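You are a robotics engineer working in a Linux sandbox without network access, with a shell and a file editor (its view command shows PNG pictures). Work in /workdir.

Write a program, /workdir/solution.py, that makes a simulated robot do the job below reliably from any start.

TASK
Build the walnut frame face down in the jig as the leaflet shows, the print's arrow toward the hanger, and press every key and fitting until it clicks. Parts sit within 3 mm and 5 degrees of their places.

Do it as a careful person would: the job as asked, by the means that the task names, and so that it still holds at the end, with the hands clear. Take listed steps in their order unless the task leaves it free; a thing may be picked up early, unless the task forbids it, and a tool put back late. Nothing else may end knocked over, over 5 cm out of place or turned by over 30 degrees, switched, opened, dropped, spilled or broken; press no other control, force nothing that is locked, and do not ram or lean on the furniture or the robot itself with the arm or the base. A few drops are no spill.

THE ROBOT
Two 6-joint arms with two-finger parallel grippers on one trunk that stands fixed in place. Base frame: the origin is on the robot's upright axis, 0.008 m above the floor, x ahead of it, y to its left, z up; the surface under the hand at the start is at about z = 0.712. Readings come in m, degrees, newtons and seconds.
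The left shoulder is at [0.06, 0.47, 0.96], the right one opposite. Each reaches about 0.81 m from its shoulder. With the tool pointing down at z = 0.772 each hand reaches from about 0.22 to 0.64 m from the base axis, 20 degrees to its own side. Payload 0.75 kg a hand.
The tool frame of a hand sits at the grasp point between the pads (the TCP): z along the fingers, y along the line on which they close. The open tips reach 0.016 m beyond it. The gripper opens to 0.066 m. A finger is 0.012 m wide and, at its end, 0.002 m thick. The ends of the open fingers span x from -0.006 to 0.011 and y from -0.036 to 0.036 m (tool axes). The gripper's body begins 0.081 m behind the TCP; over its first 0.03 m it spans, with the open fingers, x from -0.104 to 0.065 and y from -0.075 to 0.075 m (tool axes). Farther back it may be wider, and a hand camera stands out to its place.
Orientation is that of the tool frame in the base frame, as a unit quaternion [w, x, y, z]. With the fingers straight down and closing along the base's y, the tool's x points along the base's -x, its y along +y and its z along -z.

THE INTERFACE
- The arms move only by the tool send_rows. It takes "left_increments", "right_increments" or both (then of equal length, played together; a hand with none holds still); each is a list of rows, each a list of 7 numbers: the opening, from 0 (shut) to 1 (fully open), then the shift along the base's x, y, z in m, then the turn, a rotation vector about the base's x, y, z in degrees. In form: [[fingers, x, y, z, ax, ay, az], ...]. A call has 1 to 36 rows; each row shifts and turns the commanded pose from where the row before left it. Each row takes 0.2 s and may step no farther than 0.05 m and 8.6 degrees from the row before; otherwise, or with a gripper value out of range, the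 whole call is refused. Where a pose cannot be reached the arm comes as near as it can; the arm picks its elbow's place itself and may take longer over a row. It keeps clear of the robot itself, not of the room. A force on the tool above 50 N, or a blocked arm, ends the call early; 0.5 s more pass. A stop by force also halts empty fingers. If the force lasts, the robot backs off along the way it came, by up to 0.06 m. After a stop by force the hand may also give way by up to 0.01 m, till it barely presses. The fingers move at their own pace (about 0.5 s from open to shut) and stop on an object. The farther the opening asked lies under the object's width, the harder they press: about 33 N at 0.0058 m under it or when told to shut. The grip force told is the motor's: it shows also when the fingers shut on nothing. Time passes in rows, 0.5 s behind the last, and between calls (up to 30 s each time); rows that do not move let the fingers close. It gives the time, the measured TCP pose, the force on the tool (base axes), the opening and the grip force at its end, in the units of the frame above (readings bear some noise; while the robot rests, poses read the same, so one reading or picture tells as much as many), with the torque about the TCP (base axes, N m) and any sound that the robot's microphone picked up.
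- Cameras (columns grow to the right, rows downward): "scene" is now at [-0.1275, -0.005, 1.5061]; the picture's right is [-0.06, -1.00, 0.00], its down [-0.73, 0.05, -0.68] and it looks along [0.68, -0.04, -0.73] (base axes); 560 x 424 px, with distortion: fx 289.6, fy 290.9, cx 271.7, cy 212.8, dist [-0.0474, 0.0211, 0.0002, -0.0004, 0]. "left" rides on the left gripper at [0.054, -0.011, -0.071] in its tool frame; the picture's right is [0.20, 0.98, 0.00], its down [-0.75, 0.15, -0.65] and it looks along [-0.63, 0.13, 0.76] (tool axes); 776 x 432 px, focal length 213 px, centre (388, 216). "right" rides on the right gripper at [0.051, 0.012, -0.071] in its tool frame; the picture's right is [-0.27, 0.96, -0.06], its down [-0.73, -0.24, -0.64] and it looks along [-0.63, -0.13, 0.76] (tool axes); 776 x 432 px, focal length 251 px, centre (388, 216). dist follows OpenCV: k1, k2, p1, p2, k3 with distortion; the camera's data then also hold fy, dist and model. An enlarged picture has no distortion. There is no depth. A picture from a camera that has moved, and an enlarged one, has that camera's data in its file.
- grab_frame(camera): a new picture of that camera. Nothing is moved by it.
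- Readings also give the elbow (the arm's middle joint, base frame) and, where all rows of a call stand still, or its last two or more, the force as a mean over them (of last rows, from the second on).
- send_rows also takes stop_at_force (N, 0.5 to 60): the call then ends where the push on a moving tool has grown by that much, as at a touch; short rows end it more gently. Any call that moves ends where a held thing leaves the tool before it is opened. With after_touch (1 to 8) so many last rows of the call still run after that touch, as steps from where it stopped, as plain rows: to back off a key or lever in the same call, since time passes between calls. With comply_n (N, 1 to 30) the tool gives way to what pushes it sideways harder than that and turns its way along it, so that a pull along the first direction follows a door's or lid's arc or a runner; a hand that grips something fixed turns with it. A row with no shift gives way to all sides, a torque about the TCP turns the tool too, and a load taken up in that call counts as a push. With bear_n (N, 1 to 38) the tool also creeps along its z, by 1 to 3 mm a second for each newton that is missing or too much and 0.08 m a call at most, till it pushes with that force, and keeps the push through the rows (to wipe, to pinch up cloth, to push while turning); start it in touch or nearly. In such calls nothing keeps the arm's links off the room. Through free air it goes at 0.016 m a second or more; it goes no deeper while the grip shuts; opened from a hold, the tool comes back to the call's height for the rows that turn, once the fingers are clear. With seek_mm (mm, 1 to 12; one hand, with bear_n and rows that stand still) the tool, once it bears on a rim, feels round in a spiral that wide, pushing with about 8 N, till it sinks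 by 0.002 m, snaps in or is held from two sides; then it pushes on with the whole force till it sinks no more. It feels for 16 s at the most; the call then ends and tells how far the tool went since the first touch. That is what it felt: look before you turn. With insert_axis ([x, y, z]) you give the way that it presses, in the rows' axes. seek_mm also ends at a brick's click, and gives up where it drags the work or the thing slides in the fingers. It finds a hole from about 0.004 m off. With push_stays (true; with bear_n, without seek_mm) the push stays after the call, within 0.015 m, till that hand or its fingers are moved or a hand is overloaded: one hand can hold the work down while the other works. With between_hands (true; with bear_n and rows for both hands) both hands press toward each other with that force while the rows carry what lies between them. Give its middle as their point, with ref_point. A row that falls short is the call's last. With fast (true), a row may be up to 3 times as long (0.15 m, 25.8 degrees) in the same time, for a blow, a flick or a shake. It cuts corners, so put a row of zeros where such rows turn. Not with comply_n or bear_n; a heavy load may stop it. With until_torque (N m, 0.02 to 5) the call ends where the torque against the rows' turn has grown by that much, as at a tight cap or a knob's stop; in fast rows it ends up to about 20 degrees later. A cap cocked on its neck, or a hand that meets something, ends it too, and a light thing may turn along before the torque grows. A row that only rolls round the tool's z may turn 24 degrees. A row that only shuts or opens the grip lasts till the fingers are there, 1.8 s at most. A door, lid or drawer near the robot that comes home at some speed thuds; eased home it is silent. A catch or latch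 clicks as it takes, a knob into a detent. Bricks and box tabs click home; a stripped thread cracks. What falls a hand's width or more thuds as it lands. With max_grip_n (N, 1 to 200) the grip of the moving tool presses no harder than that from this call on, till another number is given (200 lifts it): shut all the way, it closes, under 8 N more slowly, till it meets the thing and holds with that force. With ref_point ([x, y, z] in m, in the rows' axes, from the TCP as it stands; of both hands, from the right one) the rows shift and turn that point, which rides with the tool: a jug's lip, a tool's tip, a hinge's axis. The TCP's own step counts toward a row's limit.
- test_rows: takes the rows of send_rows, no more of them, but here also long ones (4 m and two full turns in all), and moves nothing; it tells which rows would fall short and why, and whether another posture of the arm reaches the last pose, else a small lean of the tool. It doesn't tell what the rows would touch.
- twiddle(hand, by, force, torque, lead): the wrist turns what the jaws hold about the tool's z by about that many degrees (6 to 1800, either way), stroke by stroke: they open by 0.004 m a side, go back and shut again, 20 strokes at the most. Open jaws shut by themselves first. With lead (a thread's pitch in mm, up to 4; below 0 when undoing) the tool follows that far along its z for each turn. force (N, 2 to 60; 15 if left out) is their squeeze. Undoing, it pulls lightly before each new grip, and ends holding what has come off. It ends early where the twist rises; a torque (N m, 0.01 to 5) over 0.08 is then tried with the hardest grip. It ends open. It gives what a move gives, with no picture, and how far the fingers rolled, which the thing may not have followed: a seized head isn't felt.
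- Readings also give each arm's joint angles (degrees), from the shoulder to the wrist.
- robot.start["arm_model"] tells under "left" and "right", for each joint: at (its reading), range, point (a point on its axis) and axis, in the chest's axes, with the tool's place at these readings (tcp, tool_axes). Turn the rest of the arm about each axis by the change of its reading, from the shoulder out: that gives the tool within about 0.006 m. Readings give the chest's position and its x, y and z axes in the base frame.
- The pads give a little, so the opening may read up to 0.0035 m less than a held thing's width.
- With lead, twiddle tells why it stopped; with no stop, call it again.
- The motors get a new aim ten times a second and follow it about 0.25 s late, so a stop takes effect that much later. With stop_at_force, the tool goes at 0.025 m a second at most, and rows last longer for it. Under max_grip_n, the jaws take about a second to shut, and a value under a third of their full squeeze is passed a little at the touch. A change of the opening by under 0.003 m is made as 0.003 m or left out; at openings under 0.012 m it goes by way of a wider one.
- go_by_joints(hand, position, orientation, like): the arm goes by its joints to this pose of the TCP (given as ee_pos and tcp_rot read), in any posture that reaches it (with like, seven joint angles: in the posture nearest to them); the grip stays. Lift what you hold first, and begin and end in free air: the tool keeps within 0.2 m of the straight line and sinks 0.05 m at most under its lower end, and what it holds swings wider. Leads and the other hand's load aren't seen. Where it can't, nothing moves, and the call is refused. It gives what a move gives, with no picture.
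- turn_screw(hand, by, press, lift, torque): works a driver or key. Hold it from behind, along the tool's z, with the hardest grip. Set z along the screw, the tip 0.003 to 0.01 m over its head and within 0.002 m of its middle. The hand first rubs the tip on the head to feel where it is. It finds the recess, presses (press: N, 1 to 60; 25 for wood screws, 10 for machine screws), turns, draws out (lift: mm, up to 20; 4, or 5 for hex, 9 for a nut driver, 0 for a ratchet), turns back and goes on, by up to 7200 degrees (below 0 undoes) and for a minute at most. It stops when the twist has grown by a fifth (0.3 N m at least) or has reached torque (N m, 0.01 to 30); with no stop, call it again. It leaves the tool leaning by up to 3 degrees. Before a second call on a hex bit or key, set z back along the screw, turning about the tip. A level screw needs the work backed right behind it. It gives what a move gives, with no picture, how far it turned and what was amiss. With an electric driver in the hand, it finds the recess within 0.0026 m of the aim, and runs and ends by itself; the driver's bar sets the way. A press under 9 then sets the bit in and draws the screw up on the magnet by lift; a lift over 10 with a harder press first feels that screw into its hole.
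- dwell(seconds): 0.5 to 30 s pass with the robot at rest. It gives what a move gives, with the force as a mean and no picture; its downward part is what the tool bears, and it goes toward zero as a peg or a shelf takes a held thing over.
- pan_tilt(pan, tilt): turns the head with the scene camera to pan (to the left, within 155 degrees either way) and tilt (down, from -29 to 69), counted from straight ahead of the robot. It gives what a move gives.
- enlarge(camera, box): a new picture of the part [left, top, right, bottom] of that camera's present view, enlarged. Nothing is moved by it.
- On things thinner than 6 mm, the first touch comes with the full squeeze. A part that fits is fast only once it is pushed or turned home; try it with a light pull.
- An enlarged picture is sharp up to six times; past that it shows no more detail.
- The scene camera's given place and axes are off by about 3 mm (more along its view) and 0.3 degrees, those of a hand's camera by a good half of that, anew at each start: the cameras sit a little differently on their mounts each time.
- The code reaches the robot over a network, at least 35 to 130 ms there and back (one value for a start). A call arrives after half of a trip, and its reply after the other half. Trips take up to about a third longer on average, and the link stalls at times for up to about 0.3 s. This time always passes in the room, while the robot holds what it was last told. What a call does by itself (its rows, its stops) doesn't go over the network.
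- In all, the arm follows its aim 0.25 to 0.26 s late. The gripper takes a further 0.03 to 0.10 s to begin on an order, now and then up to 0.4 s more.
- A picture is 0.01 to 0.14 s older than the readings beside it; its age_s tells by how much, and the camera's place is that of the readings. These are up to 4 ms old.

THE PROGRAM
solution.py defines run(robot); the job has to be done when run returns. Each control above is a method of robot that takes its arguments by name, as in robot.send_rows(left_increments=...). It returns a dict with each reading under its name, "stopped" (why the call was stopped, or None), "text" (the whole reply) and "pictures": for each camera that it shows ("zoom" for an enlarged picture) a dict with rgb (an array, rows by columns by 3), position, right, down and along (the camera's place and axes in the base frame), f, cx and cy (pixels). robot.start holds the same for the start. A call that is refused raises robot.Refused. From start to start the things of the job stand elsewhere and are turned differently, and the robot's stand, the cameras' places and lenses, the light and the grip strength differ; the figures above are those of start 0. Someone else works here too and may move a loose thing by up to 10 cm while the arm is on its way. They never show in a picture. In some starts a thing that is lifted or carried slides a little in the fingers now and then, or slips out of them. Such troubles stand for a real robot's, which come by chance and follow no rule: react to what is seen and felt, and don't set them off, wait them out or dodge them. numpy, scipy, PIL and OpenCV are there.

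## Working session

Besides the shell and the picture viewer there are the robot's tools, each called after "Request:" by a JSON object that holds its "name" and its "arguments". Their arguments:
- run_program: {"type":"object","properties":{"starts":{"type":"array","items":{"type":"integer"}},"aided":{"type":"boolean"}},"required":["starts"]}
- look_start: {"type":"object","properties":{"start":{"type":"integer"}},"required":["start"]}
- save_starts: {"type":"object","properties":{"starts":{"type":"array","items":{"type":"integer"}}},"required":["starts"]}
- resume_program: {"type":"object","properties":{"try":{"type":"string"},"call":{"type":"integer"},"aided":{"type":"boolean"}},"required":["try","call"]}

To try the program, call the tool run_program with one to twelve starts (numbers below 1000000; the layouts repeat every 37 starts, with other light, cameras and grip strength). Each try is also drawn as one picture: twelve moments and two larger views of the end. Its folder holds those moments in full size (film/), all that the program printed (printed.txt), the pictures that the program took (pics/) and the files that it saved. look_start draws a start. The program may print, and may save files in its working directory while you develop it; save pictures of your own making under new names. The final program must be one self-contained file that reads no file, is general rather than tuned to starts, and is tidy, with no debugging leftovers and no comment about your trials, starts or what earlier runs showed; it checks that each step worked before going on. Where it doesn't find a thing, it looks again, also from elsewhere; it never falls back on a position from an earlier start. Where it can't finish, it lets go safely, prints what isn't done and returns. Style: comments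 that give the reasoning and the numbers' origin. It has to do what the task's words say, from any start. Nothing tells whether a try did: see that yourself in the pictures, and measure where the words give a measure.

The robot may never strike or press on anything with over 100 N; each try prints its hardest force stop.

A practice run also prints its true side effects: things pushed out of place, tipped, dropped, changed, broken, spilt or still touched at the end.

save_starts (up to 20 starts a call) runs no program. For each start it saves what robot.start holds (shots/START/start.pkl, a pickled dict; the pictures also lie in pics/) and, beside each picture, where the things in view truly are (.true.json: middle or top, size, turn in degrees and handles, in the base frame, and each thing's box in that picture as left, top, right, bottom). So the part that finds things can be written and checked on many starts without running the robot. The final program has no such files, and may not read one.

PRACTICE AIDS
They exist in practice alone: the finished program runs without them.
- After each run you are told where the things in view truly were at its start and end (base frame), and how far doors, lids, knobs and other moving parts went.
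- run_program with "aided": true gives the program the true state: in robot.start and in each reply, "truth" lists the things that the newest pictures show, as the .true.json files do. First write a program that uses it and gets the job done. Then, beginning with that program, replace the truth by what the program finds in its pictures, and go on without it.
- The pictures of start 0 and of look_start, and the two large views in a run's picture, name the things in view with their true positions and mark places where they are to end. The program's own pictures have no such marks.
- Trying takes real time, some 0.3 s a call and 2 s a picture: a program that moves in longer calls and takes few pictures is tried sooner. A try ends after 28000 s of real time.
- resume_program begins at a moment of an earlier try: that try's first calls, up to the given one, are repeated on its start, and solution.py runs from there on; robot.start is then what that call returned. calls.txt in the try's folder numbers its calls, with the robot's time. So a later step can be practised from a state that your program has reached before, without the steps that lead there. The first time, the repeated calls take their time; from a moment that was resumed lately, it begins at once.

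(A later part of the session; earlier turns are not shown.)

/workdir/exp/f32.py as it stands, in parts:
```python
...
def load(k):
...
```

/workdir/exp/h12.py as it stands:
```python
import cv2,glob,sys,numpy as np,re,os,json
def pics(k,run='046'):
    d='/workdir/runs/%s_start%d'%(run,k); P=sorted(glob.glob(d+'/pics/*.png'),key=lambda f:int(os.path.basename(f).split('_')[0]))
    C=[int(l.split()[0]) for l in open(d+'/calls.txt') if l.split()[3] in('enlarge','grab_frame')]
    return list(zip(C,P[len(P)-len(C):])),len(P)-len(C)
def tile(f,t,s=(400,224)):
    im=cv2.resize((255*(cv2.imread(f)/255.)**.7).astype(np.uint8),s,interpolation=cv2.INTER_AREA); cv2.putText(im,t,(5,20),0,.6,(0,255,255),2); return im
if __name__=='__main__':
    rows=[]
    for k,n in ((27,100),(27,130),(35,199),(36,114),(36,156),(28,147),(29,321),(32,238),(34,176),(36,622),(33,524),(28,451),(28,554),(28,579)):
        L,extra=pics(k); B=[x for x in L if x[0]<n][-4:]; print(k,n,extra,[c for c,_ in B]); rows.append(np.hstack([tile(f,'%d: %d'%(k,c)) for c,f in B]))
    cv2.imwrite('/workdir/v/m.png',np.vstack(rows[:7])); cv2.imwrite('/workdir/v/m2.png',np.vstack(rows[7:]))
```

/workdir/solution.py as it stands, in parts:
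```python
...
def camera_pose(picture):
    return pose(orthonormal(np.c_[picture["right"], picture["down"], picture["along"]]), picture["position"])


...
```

View /workdir/v/m.png

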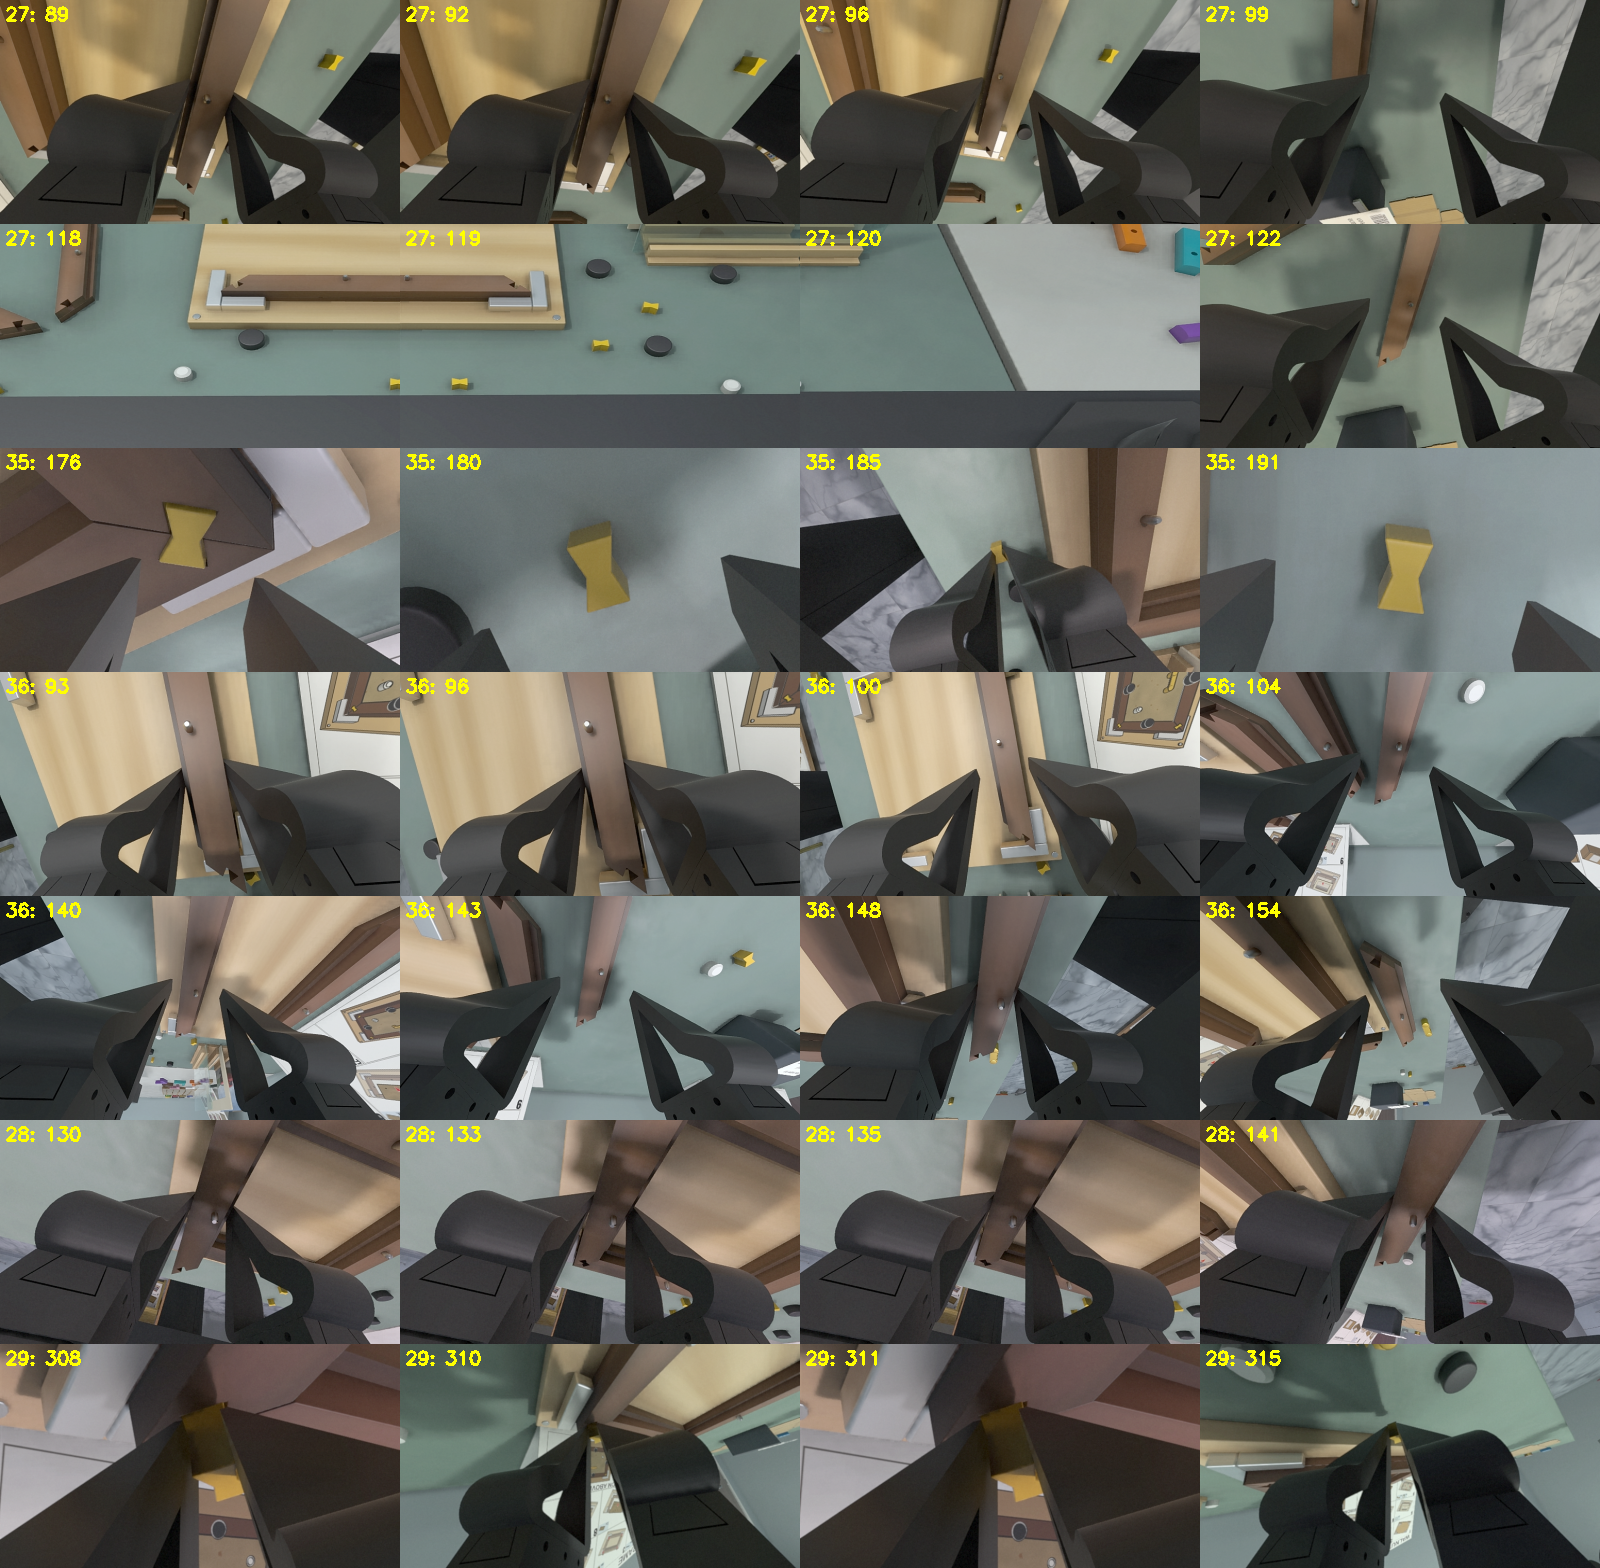

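View /workdir/v/m2.png

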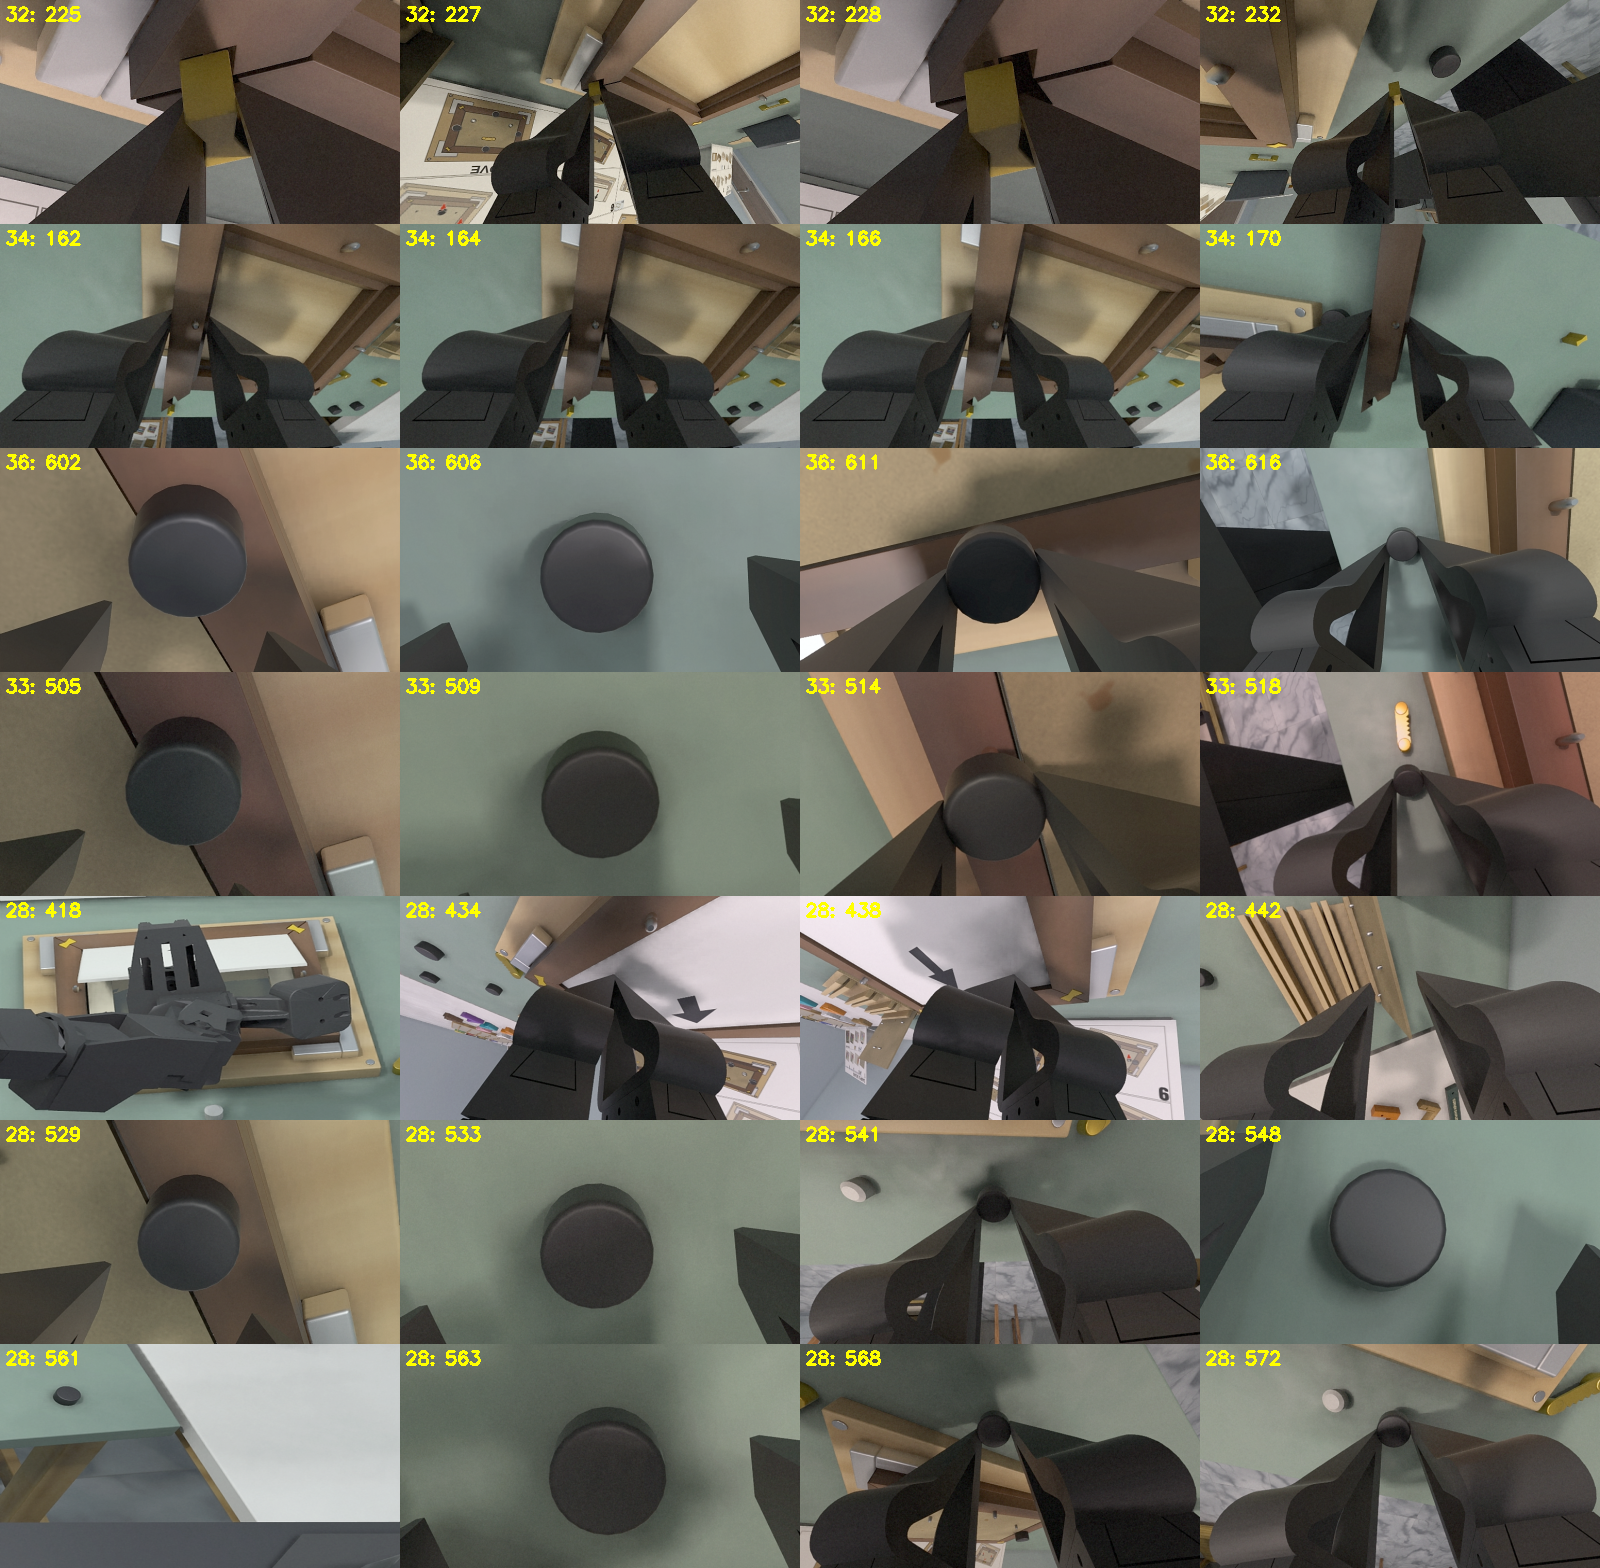

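```bash
cd /workdir && cat > exp/h13.py <<'EOF'
from h12 import *
ims=[]
for k in range(27,37):
    L,_=pics(k); best=[]
    for c,f in L:
        if c>250 and not f.endswith('zoom.png'):
            im=cv2.imread(f).astype(float)[:150,300:500]; m=im.reshape(-1,3); best.append((np.percentile(m.min(1),60),c,f))
    top=sorted(best)[-4:]; cut=max(t[0] for t in top)*.8; c=max(t[1] for t in top if t[0]>cut); B=[b for b in best if b[1]<=c][-2:]
    ims+=[tile(f,'%d: %d'%(k,c)) for _,c,f in B]
for k,n in ((27,130),(35,199),(36,114),(36,156)):
    L=dict(pics(k)[0]); t=[tile(L[n+i],'%d: %d'%(k,n) if i==0 else '',(200,112)) for i in range(4)]
    ims.append(np.hstack([np.vstack(t[:2]),np.vstack(t[2:])]))
cv2.imwrite('/workdir/v/m.png',np.vstack([np.hstack(ims[i:i+4]) for i in range(0,24,4)]))
EOF
cd exp && python3 h13.py
```

```text
(no output)
```

View /workdir/v/m.png

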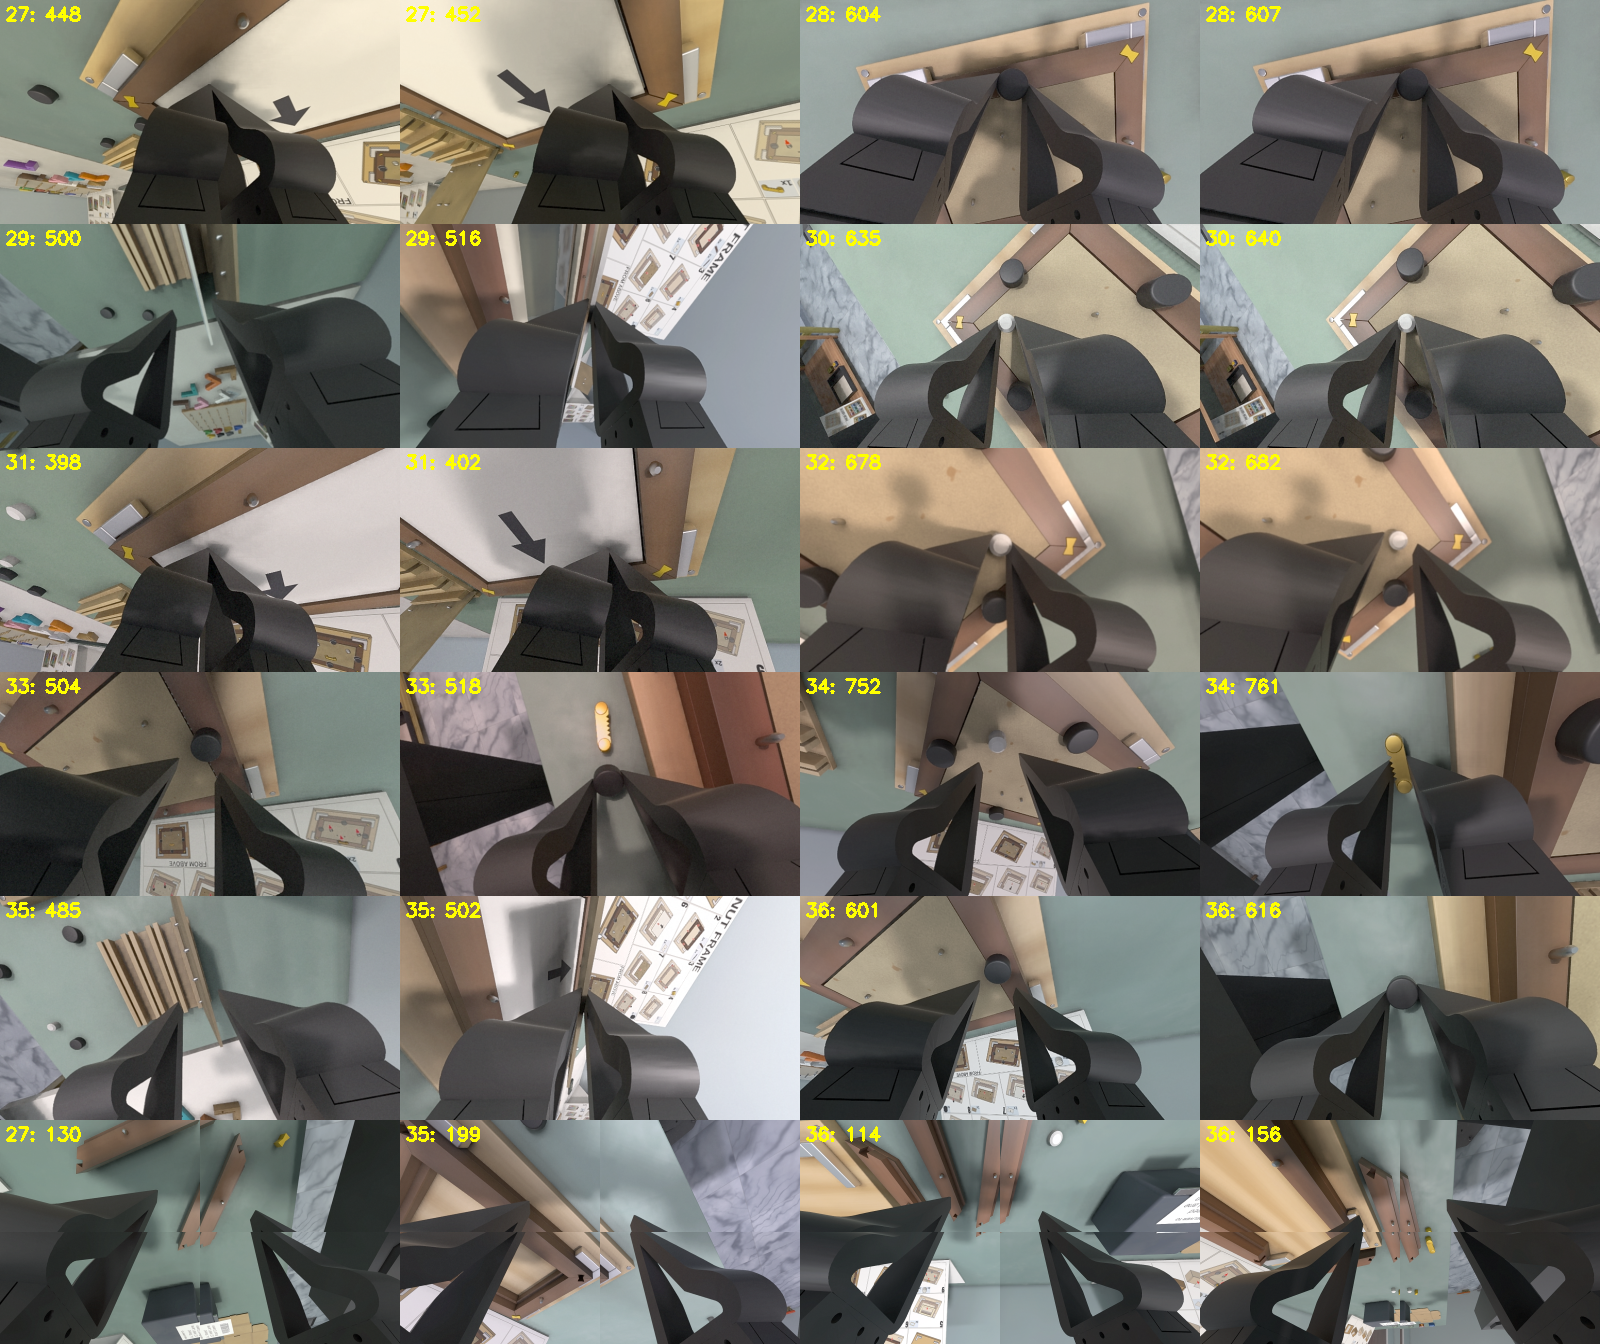

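```bash
cd /workdir && cat > exp/h13.py <<'EOF'
from h12 import *
from PIL import Image
ims=[]
for k in range(27,37):
    L,_=pics(k); S=[i for i,(c,f) in enumerate(L) if np.divide(*Image.open(f).size)<1.65 and json.load(open(f[:-3]+'json'))['position'][2]>1.3 or f.endswith('zoom.png') and json.load(open(f[:-3]+'json'))['position'][2]>1.3]
    i=S[-2]-2 if k!=28 else [c for c,_ in L].index(438)
    ims.append(tile(L[i][1],'%d: %d'%(k,L[i][0])))
    im=cv2.imread(sorted(glob.glob('/workdir/runs/046_start%d/film/*'%k))[-1])[130:300,170:474]; ims.append(cv2.resize(im,(400,224),interpolation=cv2.INTER_CUBIC))
cv2.imwrite('/workdir/v/m.png',np.vstack([np.hstack(ims[i:i+4]) for i in range(0,20,4)]))
EOF
cd exp && python3 h13.py; cd .. && cmp solution.py runs/046_start27/solution.py && echo same
```

```text
same
```

View /workdir/v/m.png

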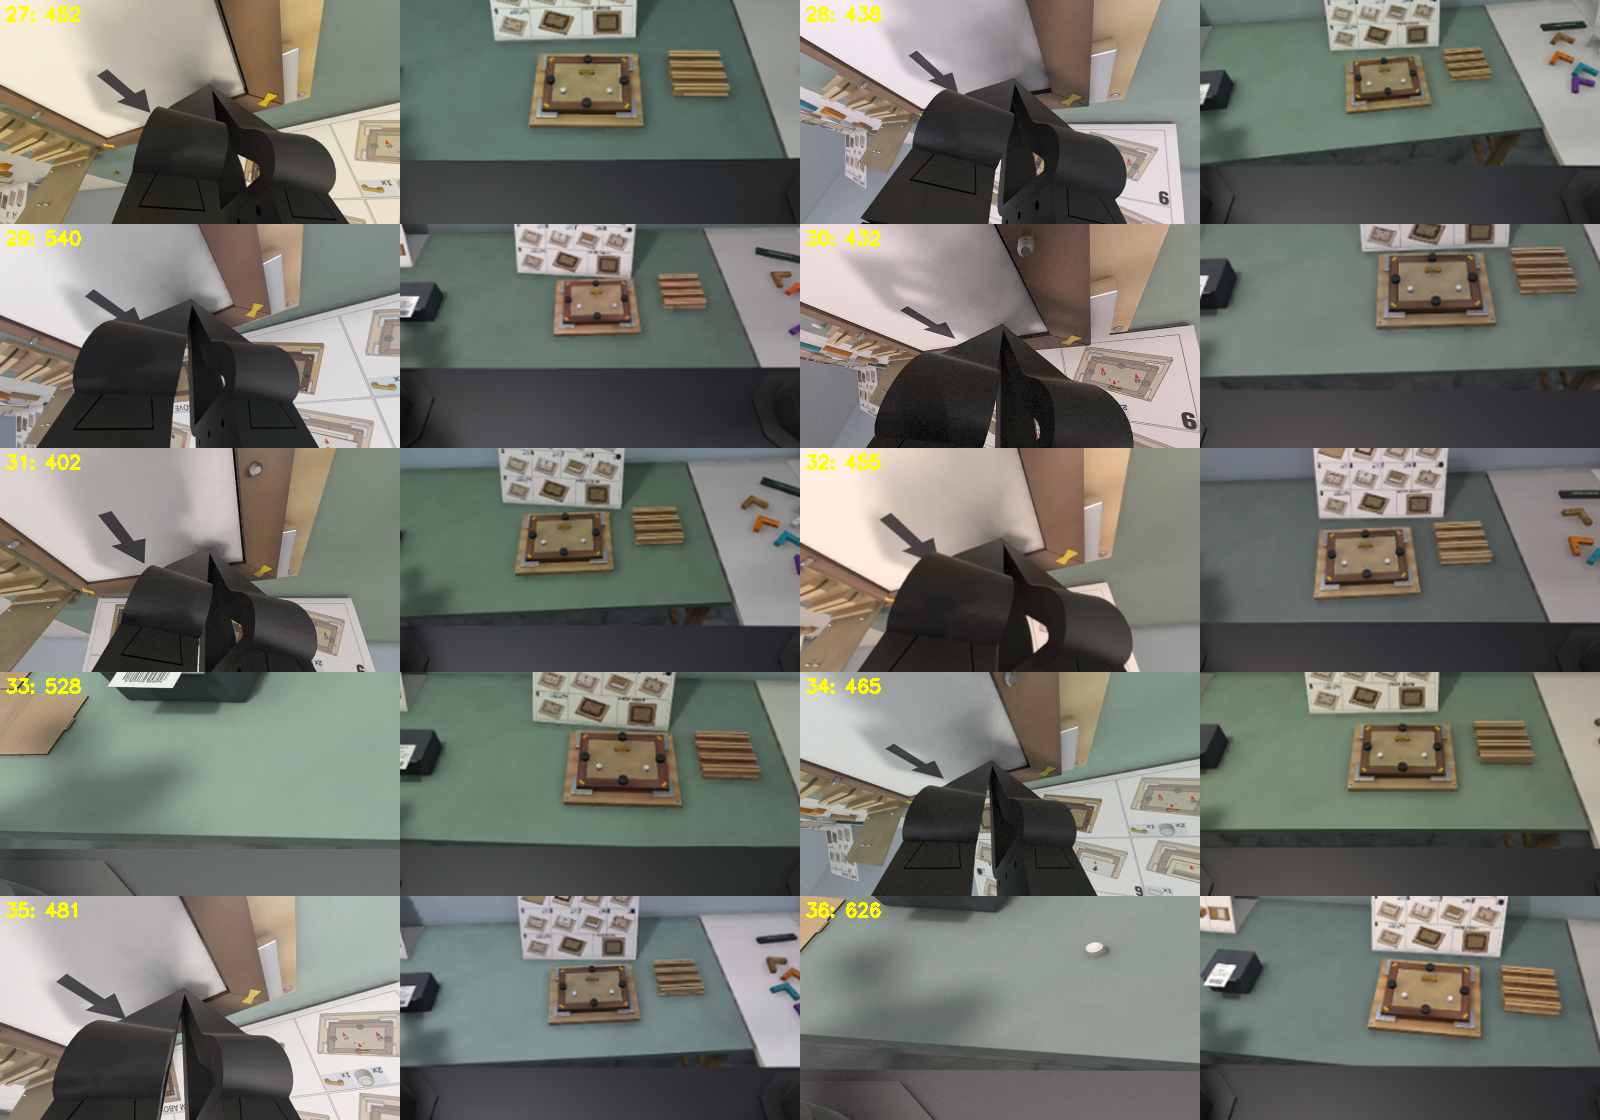

